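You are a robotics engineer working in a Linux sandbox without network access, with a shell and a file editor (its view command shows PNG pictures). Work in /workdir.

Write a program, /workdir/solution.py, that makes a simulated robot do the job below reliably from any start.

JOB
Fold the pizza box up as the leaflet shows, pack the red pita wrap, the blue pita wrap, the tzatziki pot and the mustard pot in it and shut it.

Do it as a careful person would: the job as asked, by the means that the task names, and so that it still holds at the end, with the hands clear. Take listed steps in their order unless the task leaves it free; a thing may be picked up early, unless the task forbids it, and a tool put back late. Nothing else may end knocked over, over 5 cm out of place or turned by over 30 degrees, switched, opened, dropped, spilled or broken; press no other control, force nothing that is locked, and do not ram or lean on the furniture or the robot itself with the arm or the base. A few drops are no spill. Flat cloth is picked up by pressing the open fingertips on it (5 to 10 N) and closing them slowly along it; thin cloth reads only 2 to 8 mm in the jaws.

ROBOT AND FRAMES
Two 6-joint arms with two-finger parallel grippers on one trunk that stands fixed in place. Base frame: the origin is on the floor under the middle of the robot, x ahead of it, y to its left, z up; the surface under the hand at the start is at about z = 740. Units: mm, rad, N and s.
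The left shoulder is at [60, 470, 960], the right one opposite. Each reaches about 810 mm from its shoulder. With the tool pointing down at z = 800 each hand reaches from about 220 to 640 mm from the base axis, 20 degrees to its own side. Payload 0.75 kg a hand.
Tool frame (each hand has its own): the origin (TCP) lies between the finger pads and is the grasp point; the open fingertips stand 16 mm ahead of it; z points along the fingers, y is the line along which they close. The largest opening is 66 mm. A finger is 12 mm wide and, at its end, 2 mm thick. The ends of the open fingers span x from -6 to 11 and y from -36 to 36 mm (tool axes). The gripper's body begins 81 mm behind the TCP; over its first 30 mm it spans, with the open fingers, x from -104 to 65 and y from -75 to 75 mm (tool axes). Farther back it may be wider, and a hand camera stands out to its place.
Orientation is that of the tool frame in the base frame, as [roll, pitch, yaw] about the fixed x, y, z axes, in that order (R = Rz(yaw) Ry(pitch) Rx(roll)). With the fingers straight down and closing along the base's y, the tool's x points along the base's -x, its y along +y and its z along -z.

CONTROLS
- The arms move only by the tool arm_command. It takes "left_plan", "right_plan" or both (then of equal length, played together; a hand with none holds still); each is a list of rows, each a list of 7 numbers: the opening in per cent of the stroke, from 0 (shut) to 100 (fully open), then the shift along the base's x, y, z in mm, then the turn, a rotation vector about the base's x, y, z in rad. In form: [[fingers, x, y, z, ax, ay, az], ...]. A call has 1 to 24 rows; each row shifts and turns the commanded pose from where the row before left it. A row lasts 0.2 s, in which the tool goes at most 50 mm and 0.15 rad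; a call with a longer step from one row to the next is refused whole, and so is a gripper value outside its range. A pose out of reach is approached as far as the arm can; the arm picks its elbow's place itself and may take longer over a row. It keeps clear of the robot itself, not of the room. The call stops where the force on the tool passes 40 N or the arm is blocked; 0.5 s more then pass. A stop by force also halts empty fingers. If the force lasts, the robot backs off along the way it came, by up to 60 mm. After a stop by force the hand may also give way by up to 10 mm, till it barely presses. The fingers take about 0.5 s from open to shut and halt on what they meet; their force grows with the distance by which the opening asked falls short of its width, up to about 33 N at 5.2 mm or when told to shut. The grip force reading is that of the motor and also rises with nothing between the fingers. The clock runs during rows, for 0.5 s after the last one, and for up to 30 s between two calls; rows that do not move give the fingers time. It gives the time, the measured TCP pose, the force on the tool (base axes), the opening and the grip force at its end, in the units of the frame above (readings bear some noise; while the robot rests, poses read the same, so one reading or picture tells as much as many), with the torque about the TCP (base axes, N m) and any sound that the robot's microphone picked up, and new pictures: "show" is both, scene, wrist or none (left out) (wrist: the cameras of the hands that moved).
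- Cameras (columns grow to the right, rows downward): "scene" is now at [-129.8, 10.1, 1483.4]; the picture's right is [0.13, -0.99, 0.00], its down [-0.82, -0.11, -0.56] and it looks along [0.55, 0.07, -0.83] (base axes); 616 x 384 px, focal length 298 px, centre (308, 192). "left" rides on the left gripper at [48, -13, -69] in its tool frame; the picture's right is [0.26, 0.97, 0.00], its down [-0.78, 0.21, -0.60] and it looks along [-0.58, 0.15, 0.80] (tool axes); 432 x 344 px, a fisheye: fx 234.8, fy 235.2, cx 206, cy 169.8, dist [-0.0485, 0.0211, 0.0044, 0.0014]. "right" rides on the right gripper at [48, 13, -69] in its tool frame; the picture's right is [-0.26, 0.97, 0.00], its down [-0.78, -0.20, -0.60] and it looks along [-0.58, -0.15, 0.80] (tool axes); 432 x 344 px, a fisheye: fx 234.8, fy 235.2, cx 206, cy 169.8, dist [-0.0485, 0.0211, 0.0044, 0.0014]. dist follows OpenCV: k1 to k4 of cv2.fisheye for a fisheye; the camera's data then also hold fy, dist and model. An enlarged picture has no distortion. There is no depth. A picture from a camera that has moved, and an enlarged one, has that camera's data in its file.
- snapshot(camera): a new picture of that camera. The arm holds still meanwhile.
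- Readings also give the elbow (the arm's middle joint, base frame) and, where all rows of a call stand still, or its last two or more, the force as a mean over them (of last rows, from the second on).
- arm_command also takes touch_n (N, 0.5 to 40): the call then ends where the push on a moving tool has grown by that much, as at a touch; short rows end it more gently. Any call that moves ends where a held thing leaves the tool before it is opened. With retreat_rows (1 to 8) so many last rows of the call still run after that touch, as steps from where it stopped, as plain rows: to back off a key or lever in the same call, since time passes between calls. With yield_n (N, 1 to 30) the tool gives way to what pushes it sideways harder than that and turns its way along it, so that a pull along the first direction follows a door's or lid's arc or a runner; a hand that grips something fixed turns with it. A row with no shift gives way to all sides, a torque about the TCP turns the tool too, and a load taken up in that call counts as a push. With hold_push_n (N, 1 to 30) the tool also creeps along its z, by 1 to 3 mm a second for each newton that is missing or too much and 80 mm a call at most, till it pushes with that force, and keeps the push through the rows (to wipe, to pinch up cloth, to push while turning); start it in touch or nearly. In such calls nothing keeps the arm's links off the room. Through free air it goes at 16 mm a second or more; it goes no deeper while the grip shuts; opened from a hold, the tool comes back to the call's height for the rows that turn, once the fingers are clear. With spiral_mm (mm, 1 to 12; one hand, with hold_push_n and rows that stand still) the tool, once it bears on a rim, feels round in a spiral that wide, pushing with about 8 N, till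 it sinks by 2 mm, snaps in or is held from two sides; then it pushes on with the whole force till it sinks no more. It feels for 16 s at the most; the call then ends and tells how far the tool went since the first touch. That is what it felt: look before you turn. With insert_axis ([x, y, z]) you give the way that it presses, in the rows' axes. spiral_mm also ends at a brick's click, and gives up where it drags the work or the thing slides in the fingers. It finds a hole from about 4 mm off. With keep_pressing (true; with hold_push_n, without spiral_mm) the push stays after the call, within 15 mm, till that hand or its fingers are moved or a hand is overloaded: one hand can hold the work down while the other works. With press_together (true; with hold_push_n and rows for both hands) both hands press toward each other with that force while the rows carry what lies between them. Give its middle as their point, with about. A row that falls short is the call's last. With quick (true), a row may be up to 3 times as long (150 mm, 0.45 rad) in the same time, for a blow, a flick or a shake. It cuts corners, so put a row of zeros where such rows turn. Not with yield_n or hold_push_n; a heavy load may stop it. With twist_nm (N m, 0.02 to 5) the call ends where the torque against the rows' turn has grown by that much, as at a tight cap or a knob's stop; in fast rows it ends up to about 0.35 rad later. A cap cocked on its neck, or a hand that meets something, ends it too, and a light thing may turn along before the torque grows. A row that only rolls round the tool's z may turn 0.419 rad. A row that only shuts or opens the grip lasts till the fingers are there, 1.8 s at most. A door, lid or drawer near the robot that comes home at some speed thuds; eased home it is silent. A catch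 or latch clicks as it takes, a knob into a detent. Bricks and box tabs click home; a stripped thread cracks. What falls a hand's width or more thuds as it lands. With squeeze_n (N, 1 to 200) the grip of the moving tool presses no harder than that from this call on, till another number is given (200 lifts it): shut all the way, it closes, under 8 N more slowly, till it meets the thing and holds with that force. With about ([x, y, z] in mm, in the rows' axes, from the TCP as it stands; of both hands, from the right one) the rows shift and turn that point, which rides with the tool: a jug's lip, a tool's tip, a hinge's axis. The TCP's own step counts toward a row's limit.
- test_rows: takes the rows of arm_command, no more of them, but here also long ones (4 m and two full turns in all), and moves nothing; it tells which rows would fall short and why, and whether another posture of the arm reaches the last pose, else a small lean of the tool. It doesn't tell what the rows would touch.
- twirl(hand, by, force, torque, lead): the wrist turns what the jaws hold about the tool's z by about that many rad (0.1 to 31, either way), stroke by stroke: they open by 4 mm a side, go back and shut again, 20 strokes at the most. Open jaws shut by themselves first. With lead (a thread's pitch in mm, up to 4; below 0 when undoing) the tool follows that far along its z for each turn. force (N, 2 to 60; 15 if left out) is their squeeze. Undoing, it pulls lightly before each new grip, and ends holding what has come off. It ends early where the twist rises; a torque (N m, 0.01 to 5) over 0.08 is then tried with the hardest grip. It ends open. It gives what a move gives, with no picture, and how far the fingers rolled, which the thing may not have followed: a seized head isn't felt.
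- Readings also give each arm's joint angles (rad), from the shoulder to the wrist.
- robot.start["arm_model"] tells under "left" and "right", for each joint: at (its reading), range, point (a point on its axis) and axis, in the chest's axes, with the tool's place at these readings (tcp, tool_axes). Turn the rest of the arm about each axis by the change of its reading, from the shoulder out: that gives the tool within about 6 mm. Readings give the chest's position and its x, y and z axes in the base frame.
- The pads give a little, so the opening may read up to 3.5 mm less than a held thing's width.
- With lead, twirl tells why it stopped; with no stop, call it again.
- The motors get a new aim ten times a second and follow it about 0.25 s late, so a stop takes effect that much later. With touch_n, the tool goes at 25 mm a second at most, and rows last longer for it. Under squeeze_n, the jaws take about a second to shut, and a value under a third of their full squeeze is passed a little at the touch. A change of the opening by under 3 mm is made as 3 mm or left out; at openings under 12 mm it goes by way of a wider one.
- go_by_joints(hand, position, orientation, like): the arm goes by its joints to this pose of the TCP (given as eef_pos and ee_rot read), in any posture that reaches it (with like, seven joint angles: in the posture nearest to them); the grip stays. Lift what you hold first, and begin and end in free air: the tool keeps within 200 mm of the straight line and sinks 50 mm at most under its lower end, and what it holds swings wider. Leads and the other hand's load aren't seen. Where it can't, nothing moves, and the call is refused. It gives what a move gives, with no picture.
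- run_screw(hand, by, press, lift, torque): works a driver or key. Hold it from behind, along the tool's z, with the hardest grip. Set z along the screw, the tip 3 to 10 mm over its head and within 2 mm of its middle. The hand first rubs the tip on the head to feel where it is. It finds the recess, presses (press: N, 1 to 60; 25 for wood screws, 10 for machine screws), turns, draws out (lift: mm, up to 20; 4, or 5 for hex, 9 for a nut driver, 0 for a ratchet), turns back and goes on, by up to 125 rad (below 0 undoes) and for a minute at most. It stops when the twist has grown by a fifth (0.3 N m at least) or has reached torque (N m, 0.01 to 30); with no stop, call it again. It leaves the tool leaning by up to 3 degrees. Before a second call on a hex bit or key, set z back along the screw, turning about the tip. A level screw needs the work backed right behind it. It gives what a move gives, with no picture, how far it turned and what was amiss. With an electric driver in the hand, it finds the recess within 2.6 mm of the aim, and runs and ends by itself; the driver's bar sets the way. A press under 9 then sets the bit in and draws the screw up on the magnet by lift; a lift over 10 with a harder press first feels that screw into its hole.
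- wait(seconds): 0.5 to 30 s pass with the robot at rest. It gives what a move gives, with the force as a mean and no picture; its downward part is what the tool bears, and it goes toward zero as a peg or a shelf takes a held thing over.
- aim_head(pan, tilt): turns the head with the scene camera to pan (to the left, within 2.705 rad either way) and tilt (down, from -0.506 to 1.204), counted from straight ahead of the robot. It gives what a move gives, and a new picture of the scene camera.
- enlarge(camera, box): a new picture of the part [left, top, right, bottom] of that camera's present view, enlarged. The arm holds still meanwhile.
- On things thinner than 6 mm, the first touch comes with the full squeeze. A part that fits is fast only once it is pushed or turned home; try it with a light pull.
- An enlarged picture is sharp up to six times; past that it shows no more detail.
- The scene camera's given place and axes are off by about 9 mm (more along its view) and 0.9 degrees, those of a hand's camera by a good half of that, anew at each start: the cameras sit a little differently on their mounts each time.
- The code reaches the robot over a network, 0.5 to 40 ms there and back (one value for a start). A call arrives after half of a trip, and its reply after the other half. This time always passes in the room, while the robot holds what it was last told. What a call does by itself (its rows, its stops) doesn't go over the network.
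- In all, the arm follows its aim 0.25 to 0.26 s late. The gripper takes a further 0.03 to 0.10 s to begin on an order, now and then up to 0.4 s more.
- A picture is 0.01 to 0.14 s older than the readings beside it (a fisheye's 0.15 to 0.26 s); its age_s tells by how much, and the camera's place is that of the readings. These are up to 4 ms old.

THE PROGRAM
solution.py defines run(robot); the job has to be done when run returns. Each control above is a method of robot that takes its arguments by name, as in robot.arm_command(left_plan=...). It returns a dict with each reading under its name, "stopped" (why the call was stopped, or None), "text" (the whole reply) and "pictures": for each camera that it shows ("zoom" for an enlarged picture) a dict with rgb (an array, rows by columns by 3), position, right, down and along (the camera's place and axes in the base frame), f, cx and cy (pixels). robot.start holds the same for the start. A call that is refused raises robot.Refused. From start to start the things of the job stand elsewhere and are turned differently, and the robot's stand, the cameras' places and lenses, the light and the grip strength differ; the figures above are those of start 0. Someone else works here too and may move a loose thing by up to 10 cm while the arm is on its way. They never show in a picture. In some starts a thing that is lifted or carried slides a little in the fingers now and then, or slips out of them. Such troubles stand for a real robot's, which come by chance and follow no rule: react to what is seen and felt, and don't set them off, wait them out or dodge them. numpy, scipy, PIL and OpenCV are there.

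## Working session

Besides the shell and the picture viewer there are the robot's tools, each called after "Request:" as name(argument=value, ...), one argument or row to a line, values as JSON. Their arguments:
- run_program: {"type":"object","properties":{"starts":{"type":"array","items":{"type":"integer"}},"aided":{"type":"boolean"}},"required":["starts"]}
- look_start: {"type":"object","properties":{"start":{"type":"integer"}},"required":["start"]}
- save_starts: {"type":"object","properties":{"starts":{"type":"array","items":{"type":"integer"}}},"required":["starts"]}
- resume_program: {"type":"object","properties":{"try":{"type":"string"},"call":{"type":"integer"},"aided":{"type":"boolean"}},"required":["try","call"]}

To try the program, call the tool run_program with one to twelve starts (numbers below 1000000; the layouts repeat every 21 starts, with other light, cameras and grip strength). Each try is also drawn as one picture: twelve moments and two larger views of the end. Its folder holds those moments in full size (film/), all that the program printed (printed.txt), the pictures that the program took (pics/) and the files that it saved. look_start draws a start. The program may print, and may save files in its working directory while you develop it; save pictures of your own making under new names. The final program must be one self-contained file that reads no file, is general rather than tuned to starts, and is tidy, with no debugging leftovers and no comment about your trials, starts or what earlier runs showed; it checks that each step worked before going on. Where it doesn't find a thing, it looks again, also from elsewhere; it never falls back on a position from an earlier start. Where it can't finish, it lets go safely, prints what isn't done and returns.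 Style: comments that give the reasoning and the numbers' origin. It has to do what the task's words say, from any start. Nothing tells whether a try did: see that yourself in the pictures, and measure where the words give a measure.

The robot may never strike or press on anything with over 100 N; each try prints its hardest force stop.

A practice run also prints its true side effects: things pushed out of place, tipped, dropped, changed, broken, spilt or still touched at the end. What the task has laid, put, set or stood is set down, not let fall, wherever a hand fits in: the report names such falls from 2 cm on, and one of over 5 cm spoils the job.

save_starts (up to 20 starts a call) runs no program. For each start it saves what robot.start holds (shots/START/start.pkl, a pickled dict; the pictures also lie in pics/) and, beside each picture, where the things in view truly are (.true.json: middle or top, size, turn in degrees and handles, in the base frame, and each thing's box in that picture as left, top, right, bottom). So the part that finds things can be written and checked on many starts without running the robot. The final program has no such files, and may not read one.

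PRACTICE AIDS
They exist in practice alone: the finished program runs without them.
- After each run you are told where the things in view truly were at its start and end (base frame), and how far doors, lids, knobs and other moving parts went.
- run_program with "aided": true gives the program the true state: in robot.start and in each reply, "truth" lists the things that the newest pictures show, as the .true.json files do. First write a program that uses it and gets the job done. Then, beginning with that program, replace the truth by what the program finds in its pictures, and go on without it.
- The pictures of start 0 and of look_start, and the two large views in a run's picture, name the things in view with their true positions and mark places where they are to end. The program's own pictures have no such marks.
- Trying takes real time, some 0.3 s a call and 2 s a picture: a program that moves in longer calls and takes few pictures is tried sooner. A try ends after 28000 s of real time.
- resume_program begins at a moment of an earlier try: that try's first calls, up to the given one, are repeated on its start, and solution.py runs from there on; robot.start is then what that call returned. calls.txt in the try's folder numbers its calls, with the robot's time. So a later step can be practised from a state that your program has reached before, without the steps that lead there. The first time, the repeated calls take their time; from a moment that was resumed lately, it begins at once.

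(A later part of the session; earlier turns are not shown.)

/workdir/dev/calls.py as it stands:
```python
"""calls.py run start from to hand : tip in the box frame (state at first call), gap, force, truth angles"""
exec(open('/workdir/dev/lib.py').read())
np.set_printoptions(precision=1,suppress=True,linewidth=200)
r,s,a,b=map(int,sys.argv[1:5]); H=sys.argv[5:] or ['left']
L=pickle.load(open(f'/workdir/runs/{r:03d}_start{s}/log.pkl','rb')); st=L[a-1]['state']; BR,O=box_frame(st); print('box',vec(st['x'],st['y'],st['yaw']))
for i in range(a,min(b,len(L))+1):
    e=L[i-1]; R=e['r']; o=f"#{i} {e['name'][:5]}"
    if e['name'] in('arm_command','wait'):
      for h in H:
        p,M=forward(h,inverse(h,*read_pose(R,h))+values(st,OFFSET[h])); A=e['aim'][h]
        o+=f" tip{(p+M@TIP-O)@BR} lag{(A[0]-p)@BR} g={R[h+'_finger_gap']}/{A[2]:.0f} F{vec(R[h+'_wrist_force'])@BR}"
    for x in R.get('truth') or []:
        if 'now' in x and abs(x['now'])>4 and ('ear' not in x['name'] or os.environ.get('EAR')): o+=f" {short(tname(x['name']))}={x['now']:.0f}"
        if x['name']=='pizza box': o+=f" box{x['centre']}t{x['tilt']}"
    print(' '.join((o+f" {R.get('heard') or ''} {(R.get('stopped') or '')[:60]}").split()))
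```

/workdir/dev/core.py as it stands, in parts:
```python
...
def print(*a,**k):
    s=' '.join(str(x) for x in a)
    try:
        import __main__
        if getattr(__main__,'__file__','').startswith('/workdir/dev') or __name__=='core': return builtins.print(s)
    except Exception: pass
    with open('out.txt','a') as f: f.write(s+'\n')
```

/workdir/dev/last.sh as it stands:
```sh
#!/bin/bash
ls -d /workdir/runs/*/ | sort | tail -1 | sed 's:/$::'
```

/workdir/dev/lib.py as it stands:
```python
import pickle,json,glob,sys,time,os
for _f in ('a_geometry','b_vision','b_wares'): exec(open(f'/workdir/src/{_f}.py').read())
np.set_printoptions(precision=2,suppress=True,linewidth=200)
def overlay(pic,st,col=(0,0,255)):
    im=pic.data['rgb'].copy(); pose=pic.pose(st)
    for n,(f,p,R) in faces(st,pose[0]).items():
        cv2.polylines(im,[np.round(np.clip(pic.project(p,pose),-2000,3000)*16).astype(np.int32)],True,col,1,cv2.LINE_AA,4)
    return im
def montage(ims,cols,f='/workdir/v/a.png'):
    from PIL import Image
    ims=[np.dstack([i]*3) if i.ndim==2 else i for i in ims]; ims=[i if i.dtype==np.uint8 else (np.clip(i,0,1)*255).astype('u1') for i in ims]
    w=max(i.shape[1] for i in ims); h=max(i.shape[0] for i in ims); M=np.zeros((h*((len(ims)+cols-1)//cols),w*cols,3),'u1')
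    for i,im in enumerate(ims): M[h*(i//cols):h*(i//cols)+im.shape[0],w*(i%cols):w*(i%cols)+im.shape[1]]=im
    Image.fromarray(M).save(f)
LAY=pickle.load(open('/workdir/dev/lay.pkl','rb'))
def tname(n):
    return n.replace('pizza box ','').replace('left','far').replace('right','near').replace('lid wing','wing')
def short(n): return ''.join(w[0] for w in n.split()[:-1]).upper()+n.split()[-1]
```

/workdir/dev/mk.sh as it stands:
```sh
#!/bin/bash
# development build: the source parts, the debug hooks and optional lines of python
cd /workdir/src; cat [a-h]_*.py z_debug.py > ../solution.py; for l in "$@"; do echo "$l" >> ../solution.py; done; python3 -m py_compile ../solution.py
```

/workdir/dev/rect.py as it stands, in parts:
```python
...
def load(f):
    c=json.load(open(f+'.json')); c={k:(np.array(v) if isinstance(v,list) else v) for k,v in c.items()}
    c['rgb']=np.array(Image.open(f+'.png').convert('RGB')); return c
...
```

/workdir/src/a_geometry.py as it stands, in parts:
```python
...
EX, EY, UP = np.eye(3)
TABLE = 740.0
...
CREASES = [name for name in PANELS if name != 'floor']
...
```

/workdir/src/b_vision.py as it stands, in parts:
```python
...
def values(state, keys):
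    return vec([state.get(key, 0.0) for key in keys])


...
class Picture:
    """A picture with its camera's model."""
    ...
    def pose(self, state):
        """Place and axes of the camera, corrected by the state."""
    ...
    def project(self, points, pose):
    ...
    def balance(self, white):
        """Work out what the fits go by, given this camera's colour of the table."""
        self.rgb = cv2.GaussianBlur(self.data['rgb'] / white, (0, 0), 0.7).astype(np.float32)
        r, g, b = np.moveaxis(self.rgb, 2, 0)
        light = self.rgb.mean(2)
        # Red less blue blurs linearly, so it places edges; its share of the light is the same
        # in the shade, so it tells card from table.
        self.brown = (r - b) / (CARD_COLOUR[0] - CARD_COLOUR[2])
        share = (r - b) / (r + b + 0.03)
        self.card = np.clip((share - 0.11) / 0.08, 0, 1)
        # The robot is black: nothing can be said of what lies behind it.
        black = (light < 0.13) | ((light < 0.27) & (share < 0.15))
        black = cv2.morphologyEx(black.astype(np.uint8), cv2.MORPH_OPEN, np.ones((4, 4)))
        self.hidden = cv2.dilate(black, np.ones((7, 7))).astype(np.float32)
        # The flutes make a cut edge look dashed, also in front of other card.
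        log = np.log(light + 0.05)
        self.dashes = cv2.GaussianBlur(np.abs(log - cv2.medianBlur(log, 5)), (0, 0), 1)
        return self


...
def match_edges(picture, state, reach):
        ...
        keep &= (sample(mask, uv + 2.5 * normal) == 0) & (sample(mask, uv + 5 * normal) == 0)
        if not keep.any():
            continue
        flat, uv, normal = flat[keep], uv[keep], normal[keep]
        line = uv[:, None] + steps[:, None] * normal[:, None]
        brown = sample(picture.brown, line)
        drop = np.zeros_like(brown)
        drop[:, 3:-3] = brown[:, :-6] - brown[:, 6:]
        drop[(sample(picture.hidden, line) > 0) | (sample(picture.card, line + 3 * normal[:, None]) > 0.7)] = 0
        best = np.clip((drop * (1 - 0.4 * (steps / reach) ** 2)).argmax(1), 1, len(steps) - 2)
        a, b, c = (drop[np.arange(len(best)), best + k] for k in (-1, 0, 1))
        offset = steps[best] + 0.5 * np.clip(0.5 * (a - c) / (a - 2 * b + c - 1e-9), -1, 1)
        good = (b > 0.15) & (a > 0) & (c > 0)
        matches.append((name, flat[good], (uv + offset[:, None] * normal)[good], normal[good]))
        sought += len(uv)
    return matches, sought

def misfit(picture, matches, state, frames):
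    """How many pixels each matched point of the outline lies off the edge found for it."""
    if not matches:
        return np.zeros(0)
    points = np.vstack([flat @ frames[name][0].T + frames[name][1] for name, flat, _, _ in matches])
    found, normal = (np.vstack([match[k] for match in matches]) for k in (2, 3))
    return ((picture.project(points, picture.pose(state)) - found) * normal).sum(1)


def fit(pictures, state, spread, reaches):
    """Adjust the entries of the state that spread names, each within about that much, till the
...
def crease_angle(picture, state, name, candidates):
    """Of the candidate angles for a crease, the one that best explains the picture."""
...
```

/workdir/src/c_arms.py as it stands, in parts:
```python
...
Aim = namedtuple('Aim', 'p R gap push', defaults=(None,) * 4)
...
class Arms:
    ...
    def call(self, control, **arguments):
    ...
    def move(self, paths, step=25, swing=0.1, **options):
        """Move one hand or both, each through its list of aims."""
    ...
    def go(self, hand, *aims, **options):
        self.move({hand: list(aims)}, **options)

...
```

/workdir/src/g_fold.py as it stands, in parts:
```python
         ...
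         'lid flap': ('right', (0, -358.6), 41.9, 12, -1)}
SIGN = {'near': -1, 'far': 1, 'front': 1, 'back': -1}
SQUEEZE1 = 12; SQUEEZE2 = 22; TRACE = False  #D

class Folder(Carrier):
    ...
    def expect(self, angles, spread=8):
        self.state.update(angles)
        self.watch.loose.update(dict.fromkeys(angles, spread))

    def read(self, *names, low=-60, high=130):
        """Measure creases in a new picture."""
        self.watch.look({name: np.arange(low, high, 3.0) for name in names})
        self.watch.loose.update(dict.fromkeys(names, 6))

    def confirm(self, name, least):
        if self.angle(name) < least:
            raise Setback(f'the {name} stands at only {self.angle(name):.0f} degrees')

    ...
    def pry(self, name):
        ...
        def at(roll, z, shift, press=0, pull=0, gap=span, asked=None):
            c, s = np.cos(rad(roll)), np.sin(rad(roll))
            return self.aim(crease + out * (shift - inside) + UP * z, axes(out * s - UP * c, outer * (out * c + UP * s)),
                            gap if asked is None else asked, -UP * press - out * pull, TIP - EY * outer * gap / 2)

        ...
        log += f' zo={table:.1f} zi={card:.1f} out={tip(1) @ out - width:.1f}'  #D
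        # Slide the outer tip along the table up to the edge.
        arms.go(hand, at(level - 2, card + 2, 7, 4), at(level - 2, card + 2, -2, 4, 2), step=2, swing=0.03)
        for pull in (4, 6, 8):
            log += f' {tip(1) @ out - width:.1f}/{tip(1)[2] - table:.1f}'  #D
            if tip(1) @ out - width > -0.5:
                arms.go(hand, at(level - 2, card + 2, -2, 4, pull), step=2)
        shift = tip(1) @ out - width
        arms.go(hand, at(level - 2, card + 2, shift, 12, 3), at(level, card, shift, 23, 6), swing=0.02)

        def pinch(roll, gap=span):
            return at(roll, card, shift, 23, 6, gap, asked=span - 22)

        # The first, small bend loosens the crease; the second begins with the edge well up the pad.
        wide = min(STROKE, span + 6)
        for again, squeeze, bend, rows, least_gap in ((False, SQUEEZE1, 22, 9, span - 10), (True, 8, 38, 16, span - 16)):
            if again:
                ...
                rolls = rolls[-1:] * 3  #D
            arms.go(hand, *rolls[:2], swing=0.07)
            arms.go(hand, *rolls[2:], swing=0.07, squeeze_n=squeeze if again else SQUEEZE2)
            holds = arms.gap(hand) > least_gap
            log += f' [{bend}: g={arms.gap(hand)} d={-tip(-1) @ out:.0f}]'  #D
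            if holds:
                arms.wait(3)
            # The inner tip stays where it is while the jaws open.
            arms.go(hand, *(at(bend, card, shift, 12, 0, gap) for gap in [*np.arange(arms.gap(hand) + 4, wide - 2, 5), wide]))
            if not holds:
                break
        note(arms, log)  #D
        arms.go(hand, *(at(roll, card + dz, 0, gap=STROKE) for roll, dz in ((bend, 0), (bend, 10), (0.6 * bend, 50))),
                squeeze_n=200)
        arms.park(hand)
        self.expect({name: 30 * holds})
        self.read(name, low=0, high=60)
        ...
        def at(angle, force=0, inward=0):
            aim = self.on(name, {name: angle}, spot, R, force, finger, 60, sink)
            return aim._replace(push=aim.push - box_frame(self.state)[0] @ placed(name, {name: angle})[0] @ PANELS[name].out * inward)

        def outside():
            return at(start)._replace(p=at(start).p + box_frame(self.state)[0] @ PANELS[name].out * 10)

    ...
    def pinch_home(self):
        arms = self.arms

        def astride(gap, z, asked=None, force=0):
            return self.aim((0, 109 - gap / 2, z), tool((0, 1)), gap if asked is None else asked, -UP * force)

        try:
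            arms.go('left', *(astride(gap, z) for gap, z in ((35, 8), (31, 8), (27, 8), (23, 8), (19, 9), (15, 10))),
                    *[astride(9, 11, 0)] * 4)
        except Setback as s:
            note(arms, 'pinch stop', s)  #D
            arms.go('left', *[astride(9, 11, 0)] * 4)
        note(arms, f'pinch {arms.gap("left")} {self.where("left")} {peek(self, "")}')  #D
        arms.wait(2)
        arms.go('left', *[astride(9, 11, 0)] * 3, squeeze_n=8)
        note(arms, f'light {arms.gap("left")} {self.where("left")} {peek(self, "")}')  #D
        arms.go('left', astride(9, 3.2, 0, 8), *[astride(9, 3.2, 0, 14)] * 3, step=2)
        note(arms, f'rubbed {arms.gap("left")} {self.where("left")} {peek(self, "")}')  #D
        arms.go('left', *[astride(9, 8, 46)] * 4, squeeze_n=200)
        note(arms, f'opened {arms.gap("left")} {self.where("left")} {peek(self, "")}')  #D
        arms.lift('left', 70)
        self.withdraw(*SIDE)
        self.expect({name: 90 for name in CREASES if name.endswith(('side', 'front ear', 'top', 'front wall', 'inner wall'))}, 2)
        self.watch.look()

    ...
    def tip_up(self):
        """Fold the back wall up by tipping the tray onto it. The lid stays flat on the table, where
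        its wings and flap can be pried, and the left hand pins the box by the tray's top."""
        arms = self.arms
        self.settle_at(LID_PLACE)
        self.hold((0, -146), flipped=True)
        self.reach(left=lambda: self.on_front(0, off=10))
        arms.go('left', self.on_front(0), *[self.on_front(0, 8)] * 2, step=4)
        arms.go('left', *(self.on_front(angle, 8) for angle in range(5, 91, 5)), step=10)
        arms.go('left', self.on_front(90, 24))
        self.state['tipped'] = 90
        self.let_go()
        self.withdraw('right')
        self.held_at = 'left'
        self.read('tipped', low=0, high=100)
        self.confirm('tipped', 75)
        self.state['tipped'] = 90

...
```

```bash
cd /workdir; cat > dev/see.py <<'E'
"""see.py run start call... : zoom pictures of these calls with the outline of the state that followed"""
exec(open('/workdir/dev/lib.py').read())
r,s=map(int,sys.argv[1:3]); L=pickle.load(open(f'/workdir/runs/{r:03d}_start{s}/log.pkl','rb')); ims=[]
for a in sys.argv[3:]:
    n=int(a.rstrip('r')); e=L[n-1]; k,d=next(iter(e['r']['pictures'].items())); st=L[min(n,len(L)-1)]['state']
    P=Picture('scene' if k in('zoom','scene') else k,d,next(x['r'] for x in L[n-1::-1] if x and 'left_eef_pos' in x['r']))
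    ims.append(d['rgb'] if a.endswith('r') else overlay(P,st))
montage(ims,2 if len(ims)>1 else 1)
E
python3 dev/see.py 63 0 550r 550 607r 607
```

```text
(no output)
```

View /workdir/v/a.png

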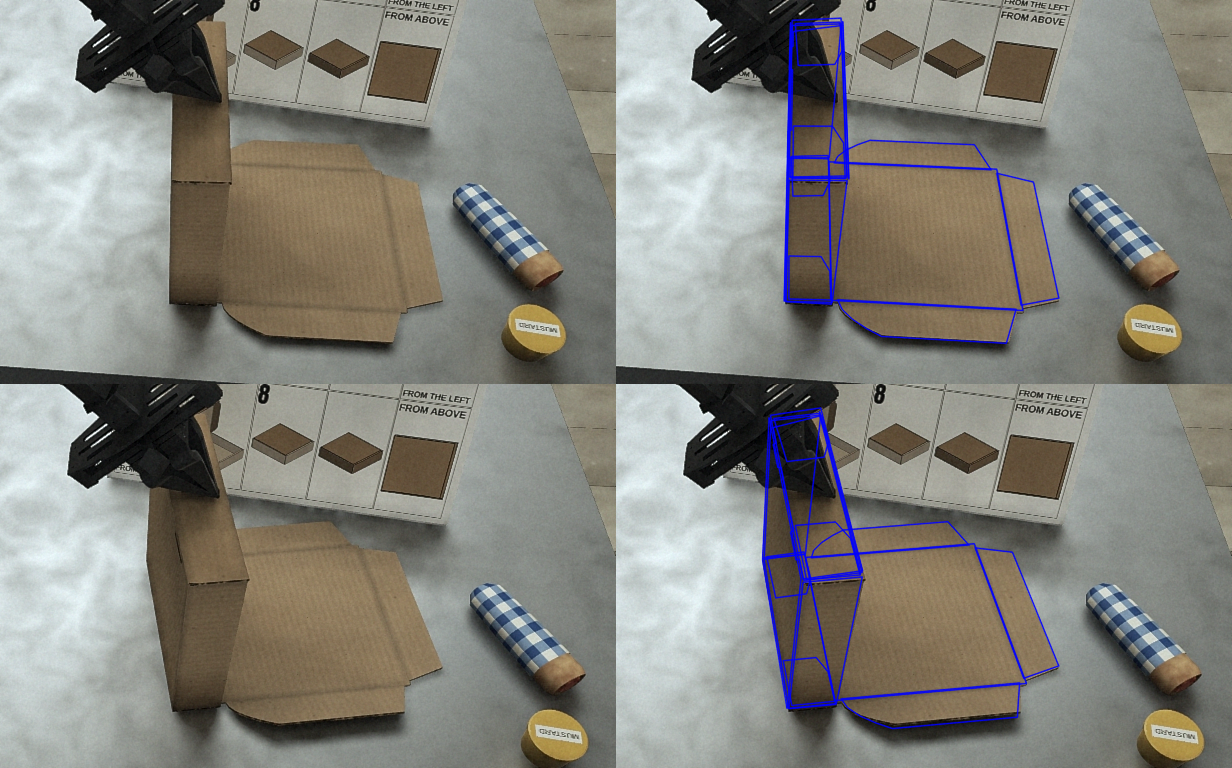

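```bash
cd /workdir; cat >> dev/lib.py <<'E'
def load(r,s):
    L=pickle.load(open(f'/workdir/runs/{r:03d}_start{s}/log.pkl','rb')); return L
def pic_at(r,s,n,L=None):
    L=L or load(r,s); M=pickle.load(open(f'/workdir/runs/{r:03d}_start{s}/marks.pkl','rb'))
    k=max(k for k in M if k!='scene'); w=pickle.loads(M[k])[4]
    e=L[n-1]; c,d=next(iter(e['r']['pictures'].items())); rep=next(x['r'] for x in L[n-1::-1] if x and 'left_eef_pos' in x['r']) if c not in('zoom','scene') else None
    P=Picture('scene' if c in('zoom','scene') else c,d,rep).balance(w['white'] if rep is None else w['hand_white'][c])
    T={tname(x['name']):x for x in e['r'].get('truth') or []}
    return P,dict(e['state']),T
E
cat > /tmp/e.py <<'E'
exec(open('/workdir/dev/lib.py').read())
P,st,T=pic_at(63,0,607); L=load(63,0); st=dict(L[607]['state']); print({k:round(v,1) for k,v in st.items() if isinstance(k,str)}); print(T['pizza box'],T['lid'])
ims=[]
for a in (0,20):
    st['near wing']=a; im=overlay(P,st); ims.append(cv2.resize(im[260:370,200:440],None,fx=2.6,fy=2.6,interpolation=cv2.INTER_CUBIC))
for x in (P.data['rgb'],P.card,P.brown,P.dashes*6): ims.append(cv2.resize(x[260:370,200:440],None,fx=2.6,fy=2.6,interpolation=cv2.INTER_CUBIC))
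montage(ims,2)
E
python3 /tmp/e.py
```

```text
{'x': np.float64(393.0), 'y': np.float64(98.8), 'yaw': np.float64(9.9), 'near side': np.float64(90.5), 'far side': np.float64(86.5), 'near front ear': np.float64(90.0), 'near back ear': np.float64(87.0), 'far front ear': np.float64(90.3), 'far back ear': np.float64(83.9), 'wall top': np.float64(85.3), 'front wall': np.float64(84.7), 'inner wall': np.float64(90.6), 'tipped': np.float64(90.1), 'near wing': np.float64(0.0)}Traceback (most recent call last):
  File "/tmp/e.py", line 2, in <module>
    P,st,T=pic_at(63,0,607); L=load(63,0); st=dict(L[607]['state']); print({k:round(v,1) for k,v in st.items() if isinstance(k,str)}); print(T['pizza box'],T['lid'])
                                                                                                                                                            ~^^^^^^^
KeyError: 'lid'
```

View /workdir/v/a.png

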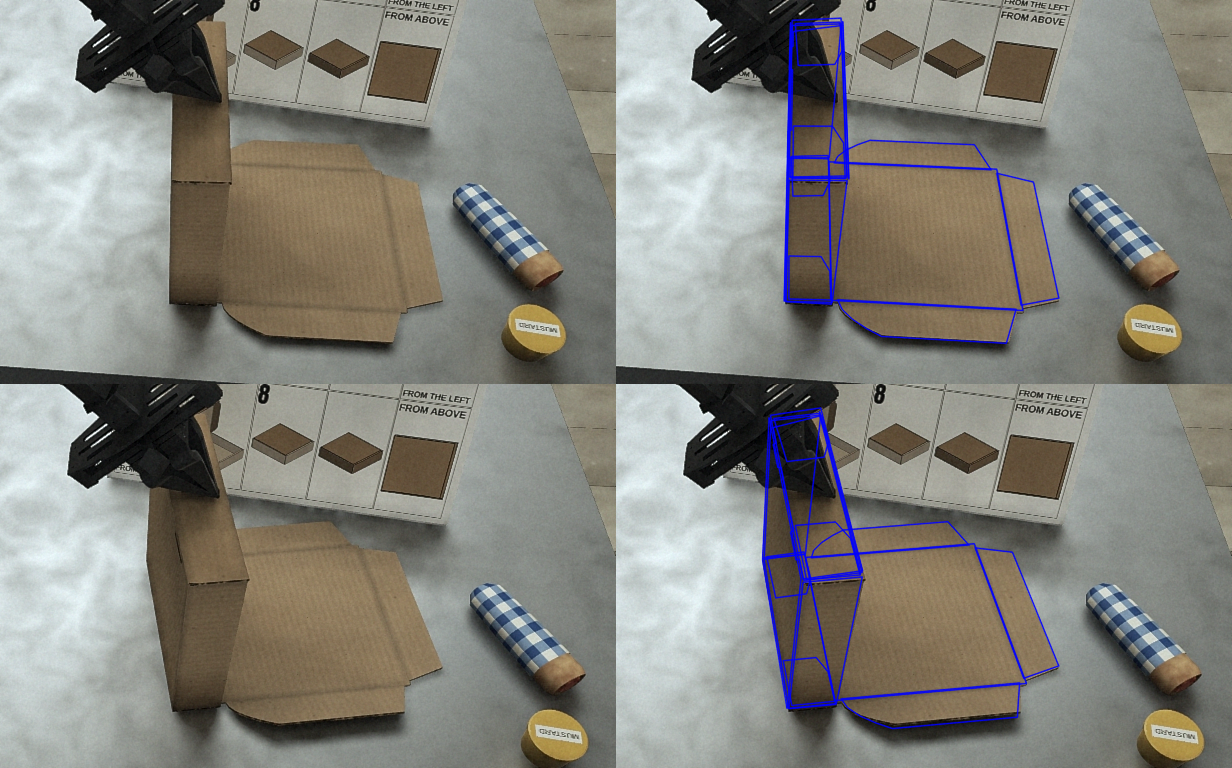

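```bash
cd /workdir; sed -i "s/print(T\['pizza box'\],T\['lid'\])/print(list(T))/" /tmp/e.py; python3 /tmp/e.py | tail -1
```

```text
['pizza box', 'red pita wrap', 'inside', 'blue pita wrap', 'tzatziki pot', 'mustard pot', 'front wall', 'inner wall', 'wall top', 'near front ear', 'far front ear', 'near side', 'far side', 'back wall', 'near back ear', 'far back ear']
```

View /workdir/v/a.png

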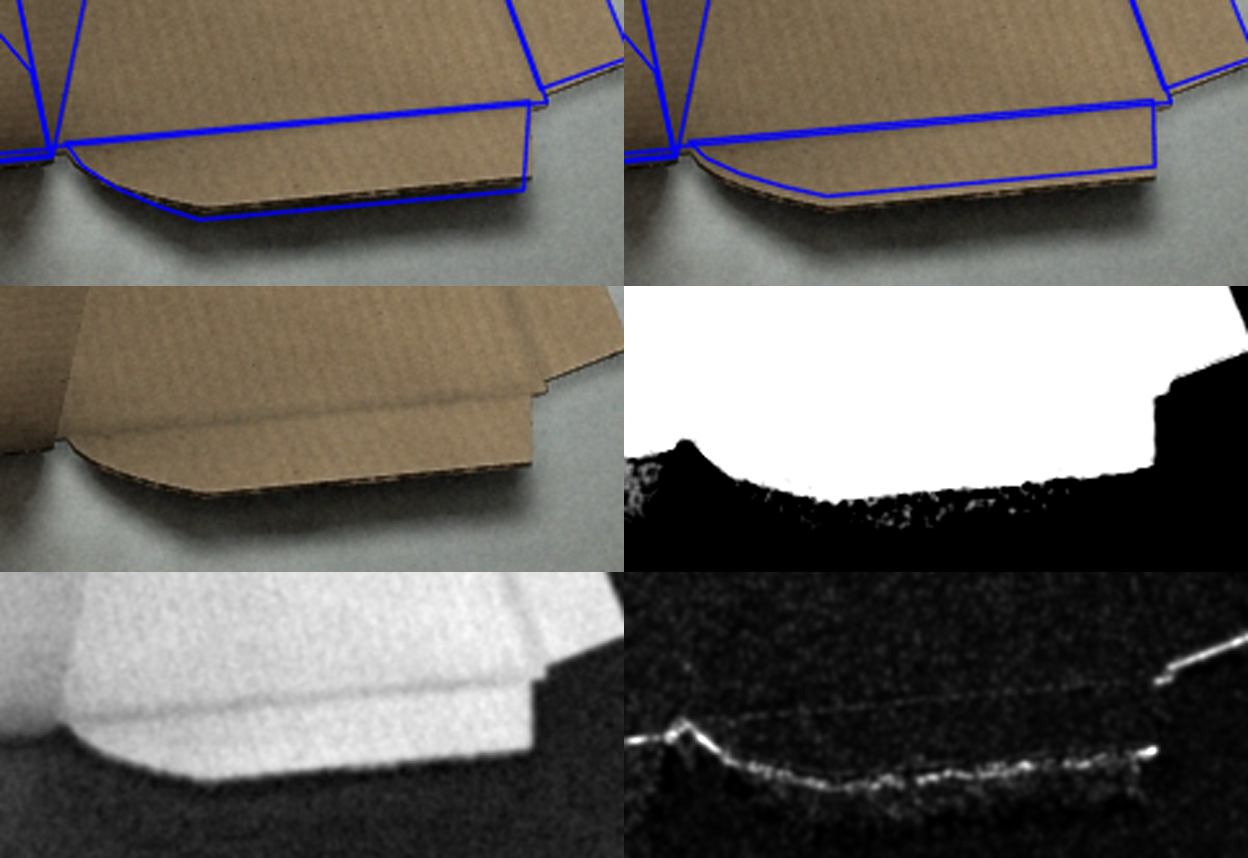

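```bash
cd /workdir; sed -i 's/^for i in range(a,min(b,len(L))+1):/for i in range(a,min(b,len(L))+1):/' dev/calls.py; python3 dev/calls.py 63 0 572 577 right | cut -c1-130; python3 dev/calls.py 63 0 629 633 right | cut -c1-130; python3 - <<'E'
import pickle,numpy as np
L=pickle.load(open('/workdir/runs/063_start0/log.pkl','rb'))
for n in (574,575,631,632):
    e=L[n-1]; print(n,e['name'],{k:(np.round(v,1).tolist() if 'plan' in k else v) for k,v in e['kw'].items()}, e['r'].get('stopped'))
E
```

```text
box [414.2  81.8   0.6]
#572 arm_c tip[-110.7 -291.6 11.8] lag[5.1 1.4 2.1] g=38.0/30 F[-12.2 -1.5 22.2] box[406.0, -13.0, 848.0]t88 Fwall=91 Iwall=98 Wto
#573 arm_c tip[-110.7 -291.5 11.8] lag[5. 1.3 2.1] g=38.0/30 F[-11.1 -0.5 18.8] box[406.0, -13.0, 848.0]t88 Fwall=91 Iwall=98 Wtop
#574 arm_c tip[-110.7 -291.5 11.8] lag[5. 1.3 2.1] g=38.0/30 F[-11.2 -0.8 20. ] box[406.0, -13.0, 848.0]t88 Fwall=91 Iwall=98 Wtop
#575 arm_c tip[-110.6 -291.5 13.1] lag[2.2 1.3 1.9] g=43.2/58 F[ 0.7 -0.6 6.1] box[406.0, -12.0, 848.0]t88 Fwall=90 Iwall=98 Wtop=
#576 arm_c tip[-110.7 -291.6 13.3] lag[ 0. 0. -0.2] g=43.2/58 F[-0.4 -0.5 3.7] box[406.0, -9.0, 848.0]t87 Fwall=91 Iwall=98 Wtop=8
#577 arm_c tip[ -81.9 -289.1 82. ] lag[-1.5 -1.4 -4.4] g=57.1/58 F[-0.2 -1. -3.4] box[405.0, -8.0, 848.0]t88 Fwall=91 Iwall=98 Wto
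box [392.   98.   10.3]
#629 arm_c tip[-113.5 -289.3 11.4] lag[ 5.5 -0.8 2.7] g=34.6/30 F[-13.8 -3.8 22.3] box[402.0, -1.0, 848.0]t90 Fwall=91 Iwall=98 Wt
#630 arm_c tip[-113.4 -289.3 11.6] lag[ 5.3 -0.8 2.5] g=34.6/30 F[-9.3 -0.3 19.2] box[402.0, -1.0, 848.0]t90 Fwall=91 Iwall=98 Wto
#631 arm_c tip[-113.4 -289.3 11.6] lag[ 5.3 -0.8 2.5] g=34.6/30 F[-9.9 0.3 18.7] box[402.0, -1.0, 848.0]t90 Fwall=91 Iwall=98 Wtop
#632 arm_c tip[-112.9 -288.3 14.8] lag[ 1.8 -1.9 0.6] g=48.2/58 F[-0.2 -0.3 5.6] box[401.0, 0.0, 848.0]t91 Fwall=90 Iwall=98 Wtop=
#633 arm_c tip[ -82.5 -286.8 83.9] lag[-1.7 -0.3 -5.3] g=57.4/58 F[-1.2 -0.5 -2.3] box[401.0, 1.0, 849.0]t91 Fwall=90 Iwall=98 Wto
574 arm_command {'right_plan': [[45.0, 0.0, 0.0, 0.0, 0.0, 0.0, 0.0]], 'squeeze_n': 22} None
575 arm_command {'right_plan': [[63.6, -0.1, -0.8, -4.0, -0.0, 0.0, 0.0], [63.6, 0.6, 1.4, 1.2, 0.0, 0.0, 0.0], [63.6, 0.6, 1.4, 1.2, 0.0, 0.0, 0.0], [71.2, -1.1, 4.3, 11.5, 0.0, -0.0, -0.0], [78.8, -2.3, -0.0, 0.9, -0.0, 0.0, -0.0], [87.4, -2.7, -0.1, 1.0, -0.0, 0.0, -0.0]]} stopped in row 2 (right hand): the force on the tool passed its limit at 40 N (the readings are from after the stop); the commanded pose is now the measured one
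631 arm_command {'right_plan': [[45.0, 0.0, 0.0, 0.0, 0.0, 0.0, 0.0]], 'squeeze_n': 22} None
632 arm_command {'right_plan': [[58.5, 0.4, -1.0, -4.7, -0.0, 0.0, 0.0], [58.5, 1.2, 1.5, 1.1, 0.0, 0.0, 0.0], [58.5, 1.2, 1.5, 1.2, 0.0, 0.0, 0.0], [66.1, -0.9, 4.5, 12.8, 0.0, -0.0, -0.0], [73.6, -2.3, -0.4, 0.9, -0.0, 0.0, -0.0], [81.2, -2.3, -0.4, 0.9, -0.0, 0.0, -0.0], [87.4, -1.9, -0.4, 0.7, -0.0, 0.0, -0.0]]} stopped in row 6 (right hand): the force on the tool passed its limit at 40 N (the readings are from after the stop); the commanded pose is now the measured one
```

```bash
cd /workdir; python3 - <<'E'
def sub(f,a,b,n=1):
    s=open('src/'+f).read(); assert s.count(a)>=1,(f,a); open('src/'+f,'w').write(s.replace(a,b) if n==0 else s.replace(a,b,n))
def between(f,a,b,new):
    s=open('src/'+f).read(); i=s.index(a); j=s.index(b,i); open('src/'+f,'w').write(s[:i]+new+s[j:])
between('b_vision.py',"        # The robot is black","        # The flutes",'''        # Nothing can be said of what lies behind the robot. It is as black as a deep shadow,
        # but reaches into the picture from outside.
        black = (light < 0.13) | ((light < 0.27) & (share < 0.15))
        black = cv2.morphologyEx(black.astype(np.uint8), cv2.MORPH_OPEN, np.ones((4, 4)))
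        _, parts = cv2.connectedComponents(np.pad(cv2.dilate(black, np.ones((7, 7))), 1, constant_values=1))
        self.hidden = (parts[1:-1, 1:-1] == parts[0, 0]).astype(np.float32)
''')
sub('b_vision.py',"line + 3 * normal[:, None]","line + 4.5 * normal[:, None]")
sub('b_vision.py','''    """How many pixels each matched point of the outline lies off the edge found for it."""''','''    """How many pixels each matched point of the outline lies off the edge found for it. High
    points count less, as the cameras are calibrated on the table's top."""''')
sub('b_vision.py',"    return ((picture.project(points, picture.pose(state)) - found) * normal).sum(1)","    return ((picture.project(points, picture.pose(state)) - found) * normal).sum(1) / np.hypot(1, (points[:, 2] - TABLE) / 60)")
sub('g_fold.py','''    def read(self''','''    def fix(self, angles):
        """Take creases as known that can no longer move."""
        self.state.update(angles)
        self.watch.loose = {name: spread for name, spread in self.watch.loose.items() if name not in angles}

    def read(self''')
sub('g_fold.py',"""        self.confirm('tipped', 75)
        self.state['tipped'] = 90""","""        self.confirm('tipped', 75)
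        self.fix({'tipped': 90, **TRAY})""")
sub('g_fold.py',"self.expect({name: 90 for name in CREASES if name.endswith(('side', 'front ear', 'top', 'front wall', 'inner wall'))}, 2)","self.fix(TRAY)")
sub('g_fold.py',"SIGN = {","TRAY = {name: 90 for name in CREASES if name.endswith(('side', 'ear', 'top', 'front wall', 'inner wall'))}\nSIGN = {")
sub('g_fold.py',"SQUEEZE1 = 12; SQUEEZE2 = 22;","SQUEEZE1 = 15; SQUEEZE2 = 15; PULL = 12;")
sub('g_fold.py',"at(level, card, shift, 23, 6), swing=0.02)","at(level, card, shift, 23, PULL), swing=0.02)")
sub('g_fold.py',"return at(roll, card, shift, 23, 6, gap, asked=span - 22)","return at(roll, card, shift, 23, 6 if again else PULL, gap, asked=span - 22)")
sub('g_fold.py',"""            arms.go(hand, *(at(bend, card, shift, 12, 0, gap) for gap in""","""            arms.go(hand, Aim(push=-8 * UP), *(at(bend, card, shift, 8, 0, gap) for gap in""")
E
cat > dev/refit.py <<'E'
"""refit.py run start call:crease... : redo a look with the present code"""
exec(open('/workdir/dev/lib.py').read())
r,s=map(int,sys.argv[1:3]); L=load(r,s)
for a in sys.argv[3:]:
    n,name=a.split(':'); n=int(n); name=name.replace('_',' '); P,st,T=pic_at(r,s,n,L)
    if st.get('tipped'): st.update({k:90 for k in CREASES if k.endswith(('side','ear','top','front wall','inner wall'))},tipped=90)
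    sp={'x':8,'y':8,'yaw':2,name:8}; s1,_=fit([P],st,sp,(16,10,6,4,3,3)); c=crease_angle(P,s1,name,np.arange(0,60,3.)); s2,(q,)=fit([P],{**s1,name:c},sp,(10,6,4,3,3))
    tr=next((x['now'] for e in L[n-1::-1] if e for x in e['r'].get('truth') or [] if tname(x['name'])==name),None)
    print(n,name,'first',round(s1[name]),'cand',c,'fit',round(s2[name]),'truth',tr,values(s2,('x','y','yaw')),round(q,2),'was',values(L[n]['state'],('x','y','yaw',name)))
E
python3 dev/refit.py 63 0 550:near_wing 580:near_wing 607:near_wing 609:near_wing;  python3 dev/refit.py 62 0 196:near_side 227:far_side 379:wall_top 404:wall_top 539:near_wing 557:near_wing; python3 dev/refit.py 62 18 174:near_side 192:far_side 219:far_side;  bash dev/mk.sh "RESUME=('062_start0',522); TRACE=True; UNTIL='lift the lid flap'"
```

```text
550 near wing first -3 cand 0.0 fit -3 truth 8.9 [413.58  81.89   0.71] 0.68 was [414.18  81.81   0.58  -5.55]
580 near wing first 2 cand 0.0 fit 2 truth 14.2 [402.61  89.82   5.59] 0.76 was [404.97  89.73   5.08  -5.45]
607 near wing first 12 cand 6.0 fit 12 truth 19.9 [390.43  98.08  10.32] 0.88 was [392.99  98.76   9.95   0.03]
609 near wing first 10 cand 6.0 fit 10 truth 19.9 [390.88  97.92  10.45] 0.85 was [392.02  97.97  10.26   1.65]
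196 near side first 28 cand 27.0 fit 28 truth 30.9 [411.77 145.53  -0.82] 0.87 was [411.79 145.52  -0.8   28.55]
227 far side first 26 cand 21.0 fit 26 truth 24.2 [401.97 143.97   0.08] 0.84 was [401.52 143.96  -0.03  27.27]
379 wall top first 10 cand 6.0 fit 9 truth 10.9 [397.99 132.56   0.13] 0.76 was [398.   132.54   0.13   9.4 ]
404 wall top first 17 cand 12.0 fit 16 truth 16.9 [399.49 125.19  -0.06] 0.77 was [399.48 125.16  -0.07  16.55]
539 near wing first -14 cand 0.0 fit -14 truth 0.3 [413.64  81.44   0.44] 0.64 was [413.37  81.32   0.45 -12.95]
557 near wing first -15 cand 0.0 fit -15 truth 0.2 [408.3   87.4    3.38] 0.87 was [407.76  86.91   3.3  -11.45]
174 near side first 28 cand 24.0 fit 28 truth 29.3 [414.39 142.75  -1.21] 0.84 was [414.3  142.71  -1.26  27.72]
192 far side first 7 cand 3.0 fit 7 truth 7.5 [408.95 141.45  -0.13] 0.84 was [408.   141.34  -0.3    8.83]
219 far side first 26 cand 21.0 fit 25 truth 23.1 [397.81 141.37  -0.23] 0.88 was [397.93 141.37  -0.23  24.92]
```

Request:
resume_program(
  try="062_start0",
  call=522,
  aided=true,
)

```text
start 0: the program ran to its end; ended at 1024 s after 119 calls; force stops 0; side effects: none; picture: runs/064_start0/film.png
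truly, at the start (base frame, mm): pizza box middle [401.0, 93.0, 741.0], turned 143.0 degrees; red pita wrap middle [251.0, 479.0, 757.0], turned -18.0 degrees; pizza box inside top [400.0, 91.0, 743.0], turned 143.0 degrees; blue pita wrap middle [415.0, -390.0, 757.0], turned 120.0 degrees; tzatziki pot middle [436.0, 506.0, 756.0], turned -3.0 degrees; mustard pot middle [263.0, -275.0, 756.0], turned -131.0 degrees; pizza box inner wall middle [514.0, 241.0, 741.0], turned to 0.0 degrees (shut 90.0, open 0.0); pizza box wall top middle [497.0, 219.0, 741.0], turned to 0.0 degrees (shut 90.0, open 0.0); pizza box right front ear middle [381.0, 274.0, 741.0], turned to 0.0 degrees (shut 90.0, open 0.0); pizza box back wall middle [322.0, -12.0, 741.0], turned to -0.0 degrees (shut 90.0, open 0.0); pizza box front wall middle [481.0, 197.0, 741.0], turned to -0.0 degrees (shut 90.0, open 0.0); pizza box left back ear middle [423.0, -88.0, 741.0], turned to 0.0 degrees (shut 90.0, open 0.0); pizza box lid middle [246.0, -113.0, 741.0], turned to -0.0 degrees (shut 90.0, open 0.0); pizza box left lid wing middle [337.0, -186.0, 741.0], turned to 0.0 degrees (shut 90.0, open 0.0); pizza box left side middle [502.0, 16.0, 741.0], turned to 0.0 degrees (shut 90.0, open 0.0); pizza box right back ear middle [222.0, 64.0, 741.0], turned to 0.0 degrees (shut 90.0, open 0.0)
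truly, at the end (base frame, mm): pizza box middle [382.0, 99.0, 741.0], turned -169.0 degrees; red pita wrap middle [251.0, 479.0, 757.0], turned -18.0 degrees; pizza box inside top [382.0, 97.0, 743.0], turned -169.0 degrees; blue pita wrap middle [415.0, -390.0, 757.0], turned 120.0 degrees; tzatziki pot middle [440.0, 552.0, 756.0], turned -16.0 degrees; mustard pot middle [288.0, -391.0, 756.0], turned 83.0 degrees; pizza box lid flap middle [444.0, -231.0, 889.0], turned to 0.4 degrees (shut 90.0, open 0.0); pizza box wall top middle [363.0, 200.0, 791.0], turned to 80.9 degrees (shut 90.0, open 0.0); pizza box front wall middle [362.0, 204.0, 766.0], turned to 89.5 degrees (shut 90.0, open 0.0); pizza box inner wall middle [363.0, 197.0, 768.0], turned to 98.2 degrees (shut 90.0, open 0.0); pizza box right lid wing middle [313.0, -150.0, 833.0], turned to 27.5 degrees (shut 90.0, open 0.0); pizza box lid middle [425.0, -130.0, 824.0], turned to -1.6 degrees (shut 90.0, open 0.0); pizza box left side middle [482.0, 118.0, 766.0], turned to 89.9 degrees (shut 90.0, open 0.0); pizza box left lid wing middle [540.0, -111.0, 825.0], turned to 0.1 degrees (shut 90.0, open 0.0); pizza box right side middle [282.0, 80.0, 766.0], turned to 89.8 degrees (shut 90.0, open 0.0)
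truly, parts that move: pizza box inner wall turns from 90 (shut) to 0 (open) degrees: 0 at the start, 0 to 98.2 on the way, 98.2 at the end; pizza box wall top turns from 90 (shut) to 0 (open) degrees: 0 at the start, 0 to 80.9 on the way, 80.9 at the end; pizza box right front ear turns from 90 (shut) to 0 (open) degrees: 0 at the start, 0 to 0 on the way, 0 at the end; pizza box back wall turns from 90 (shut) to 0 (open) degrees: -0 at the start, -0 to 91.5 on the way, 34.1 at the end; pizza box front wall turns from 90 (shut) to 0 (open) degrees: -0 at the start, -0 to 90.6 on the way, 89.5 at the end; pizza box left back ear turns from 90 (shut) to 0 (open) degrees: 0 at the start, 0 to 89.4 on the way, 89.4 at the end; pizza box lid turns from 90 (shut) to 0 (open) degrees: -0 at the start, -1.6 to 0.2 on the way, -1.6 at the end; pizza box left lid wing turns from 90 (shut) to 0 (open) degrees: 0 at the start, 0 to 0.1 on the way, 0.1 at the end
lift the near wing: the near wing stands at only 15 degrees
lift the far wing: the right hand cannot pass that high
lift the far wing: the right hand cannot pass that high
lift the far wing: the right hand cannot pass that high
lift the far wing: the right hand cannot pass that high
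Not done: lift the far wing, lift the lid flap
```

```bash
cd /workdir; d=$(dev/last.sh); echo $d; cut -c1-200 $d/out.txt | sed 's/  */ /g' | head -70
```

```text
/workdir/runs/064_start0
#522 864s == lift the near wing
#525 872s landed ('right', array([2.9, 2.6, 0.3]))
#536 884s 0 g=51.8 grip=16.0 o=2.6 i=0.0 d=15.4 F=[-14. -4.5 23.1] a=3.9
#537 884s 1 g=51.5 grip=15.4 o=4.5 i=-0.5 d=15.4 F=[-14.2 -5.3 22.8] a=7.4
#538 885s 2 g=51.5 grip=15.4 o=7.3 i=0.0 d=15.7 F=[-14.2 -3.4 22.4] a=10.8
#539 886s 3 g=51.2 grip=14.0 o=10.0 i=-0.1 d=15.6 F=[-14.6 -5.6 23.4] a=14.9
#540 887s 4 g=50.8 grip=13.6 o=12.5 i=0.0 d=15.5 F=[-14.5 -6.2 21.7] a=18.4
#541 887s 5 g=50.5 grip=12.3 o=14.8 i=0.0 d=15.8 F=[-13.4 -4.7 21.9] a=22.0
#542 888s 6 g=50.2 grip=15.2 o=17.5 i=0.3 d=15.7 F=[-14.5 -4.9 21.7] a=25.8
#543 889s 7 g=50.2 grip=13.7 o=19.4 i=0.3 d=15.7 F=[-13.3 -3.1 21.5] a=28.8
#544 890s 8 g=49.5 grip=13.6 o=21.7 i=0.5 d=15.6 F=[-12.9 -3. 21.6] a=32.5
#547 895s pry near wing wrist=[-0.4 1.9 0.3] q=1.0 zo=1.4 zi=4.2 out=7.8 2.8/-0.1 2.5/-0.1 -1.8/0.3 | seat d=15 g=51.8 -0.1/-0.3 [22: g=28.7 d=12]
#550 901s look! [407.9 87.2 3.5] q=0.92 Nwing=0/11
#564 921s 0 g=52.1 grip=15.8 o=2.3 i=-0.1 d=14.6 F=[-10.9 -4. 22.1] a=14.8
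#565 922s 1 g=51.8 grip=14.9 o=4.7 i=0.0 d=14.6 F=[-12.4 -4.4 22. ] a=18.3
#566 923s 2 g=51.5 grip=14.1 o=7.2 i=0.0 d=14.6 F=[-12.6 -5. 22.8] a=22.0
#567 923s 3 g=51.2 grip=12.3 o=9.7 i=0.1 d=14.5 F=[-10.6 -3.7 20.9] a=25.9
#568 925s 4 g=50.5 grip=14.0 o=12.3 i=0.3 d=14.0 F=[-10.3 -3.2 20. ] a=29.6
#569 925s 5 g=50.2 grip=13.1 o=14.5 i=0.2 d=14.3 F=[-11.6 -3.3 21.5] a=33.3
#570 927s 6 g=45.9 grip=12.2 o=16.3 i=0.5 d=10.0 F=[-13.9 -4.4 22.4] a=36.1
#571 927s 7 g=43.2 grip=12.6 o=17.3 i=0.3 d=7.4 F=[-14.4 -3.8 23.2] a=38.0
#572 929s 8 g=38.0 grip=12.1 o=18.0 i=0.6 d=3.2 F=[-14.6 -5.2 23.4] a=39.2
#575 932s pry near wing wrist=[-4.6 0.9 0. ] q=0.8 zo=1.4 zi=4.1 out=6.5 6.2/-0.1 6.1/-0.1 -0.6/0.8 | seat d=14 g=52.5 -0.1/0.1 [22: g=37.6 d=3]
#578 938s look! [398.8 93.6 7.4] q=0.91 Nwing=9/17
#592 958s 0 g=52.1 grip=15.3 o=2.2 i=-0.3 d=14.4 F=[-15.1 -6.3 22.7] a=21.3
#593 959s 1 g=52.1 grip=14.2 o=4.6 i=-0.1 d=14.6 F=[-14.4 -7.3 24.8] a=24.9
#594 960s 2 g=51.5 grip=13.4 o=7.1 i=-0.2 d=14.4 F=[-12. -5.7 22.8] a=29.1
#595 961s 3 g=50.8 grip=15.8 o=9.9 i=0.0 d=14.6 F=[-13.5 -7.6 23. ] a=33.6
#596 962s 4 g=50.5 grip=14.2 o=12.1 i=0.1 d=14.5 F=[-12.6 -4.2 21. ] a=37.0
#597 963s 5 g=47.5 grip=13.0 o=14.4 i=0.2 d=12.0 F=[-12.6 -3.6 21.8] a=40.9
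#598 964s 6 g=43.2 grip=12.8 o=15.9 i=0.5 d=7.9 F=[-16.9 -6.3 24.1] a=43.7
#599 965s 7 g=41.9 grip=12.9 o=17.2 i=0.3 d=6.9 F=[-15.6 -6.4 22.8] a=46.0
#600 967s 8 g=36.3 grip=11.9 o=17.0 i=0.3 d=2.2 F=[-16.8 -4.9 22.3] a=46.2
#603 970s pry near wing wrist=[-3.2 0.4 0. ] q=0.9 zo=1.6 zi=4.3 out=8.5 5.8/-0.2 0.1/-0.1 -1.0/0.5 | seat d=14 g=52.8 -0.2/0.0 [22: g=35.6 d=2]
#606 977s look! [393.3 97.3 9.5] q=0.91 Nwing=15/22
#606 977s SETBACK lift the near wing the near wing stands at only 15 degrees
#608 978s == lift the near wing
#610 983s look [393.5 97. 9.6] q=0.92 
#623 998s 0 g=50.5 grip=15.4 o=2.4 i=0.0 d=13.1 F=[-12.9 -4.5 21.8] a=26.7
#624 999s 1 g=50.2 grip=14.4 o=4.7 i=0.1 d=13.0 F=[-12.6 -5.4 21.6] a=30.5
#625 1000s 2 g=49.5 grip=11.7 o=7.0 i=-0.0 d=13.0 F=[-13.3 -6.4 22.2] a=34.8
#626 1000s 3 g=48.5 grip=13.3 o=9.3 i=0.0 d=12.9 F=[-12.8 -4.6 23.9] a=38.9
#627 1002s 4 g=44.2 grip=12.4 o=11.5 i=0.1 d=8.8 F=[-14. -6.2 22.7] a=42.9
#628 1003s 5 g=42.9 grip=12.8 o=13.3 i=0.3 d=7.9 F=[-14.3 -5.9 23.9] a=46.0
#629 1004s 6 g=38.9 grip=12.4 o=14.5 i=0.2 d=3.9 F=[-15.4 -7.8 25.3] a=48.5
#630 1005s 7 g=34.6 grip=12.3 o=15.1 i=0.4 d=0.2 F=[-17.6 -5.4 23.4] a=49.5
#631 1006s 8 g=34.3 grip=11.7 o=16.6 i=0.6 d=0.5 F=[-18.4 -7.1 23.8] a=52.1
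#634 1010s pry near wing wrist=[-2. 0.4 -0.1] q=0.9 zo=1.6 zi=4.2 out=7.3 6.0/-0.4 -1.3/0.5 -1.3/0.5 | seat d=14 g=51.8 -0.4/-0.3 [22: g=34.0 d=1]
#637 1016s look! [388.8 99.9 11.4] q=0.88 Nwing=20/28
#637 1016s == lift the far wing
#637 1016s SETBACK lift the far wing the right hand cannot pass that high
#639 1022s == lift the far wing
#639 1022s SETBACK lift the far wing the right hand cannot pass that high
#640 1023s == lift the far wing
#640 1023s SETBACK lift the far wing the right hand cannot pass that high
#641 1024s == lift the far wing
#641 1024s SETBACK lift the far wing the right hand cannot pass that high
```

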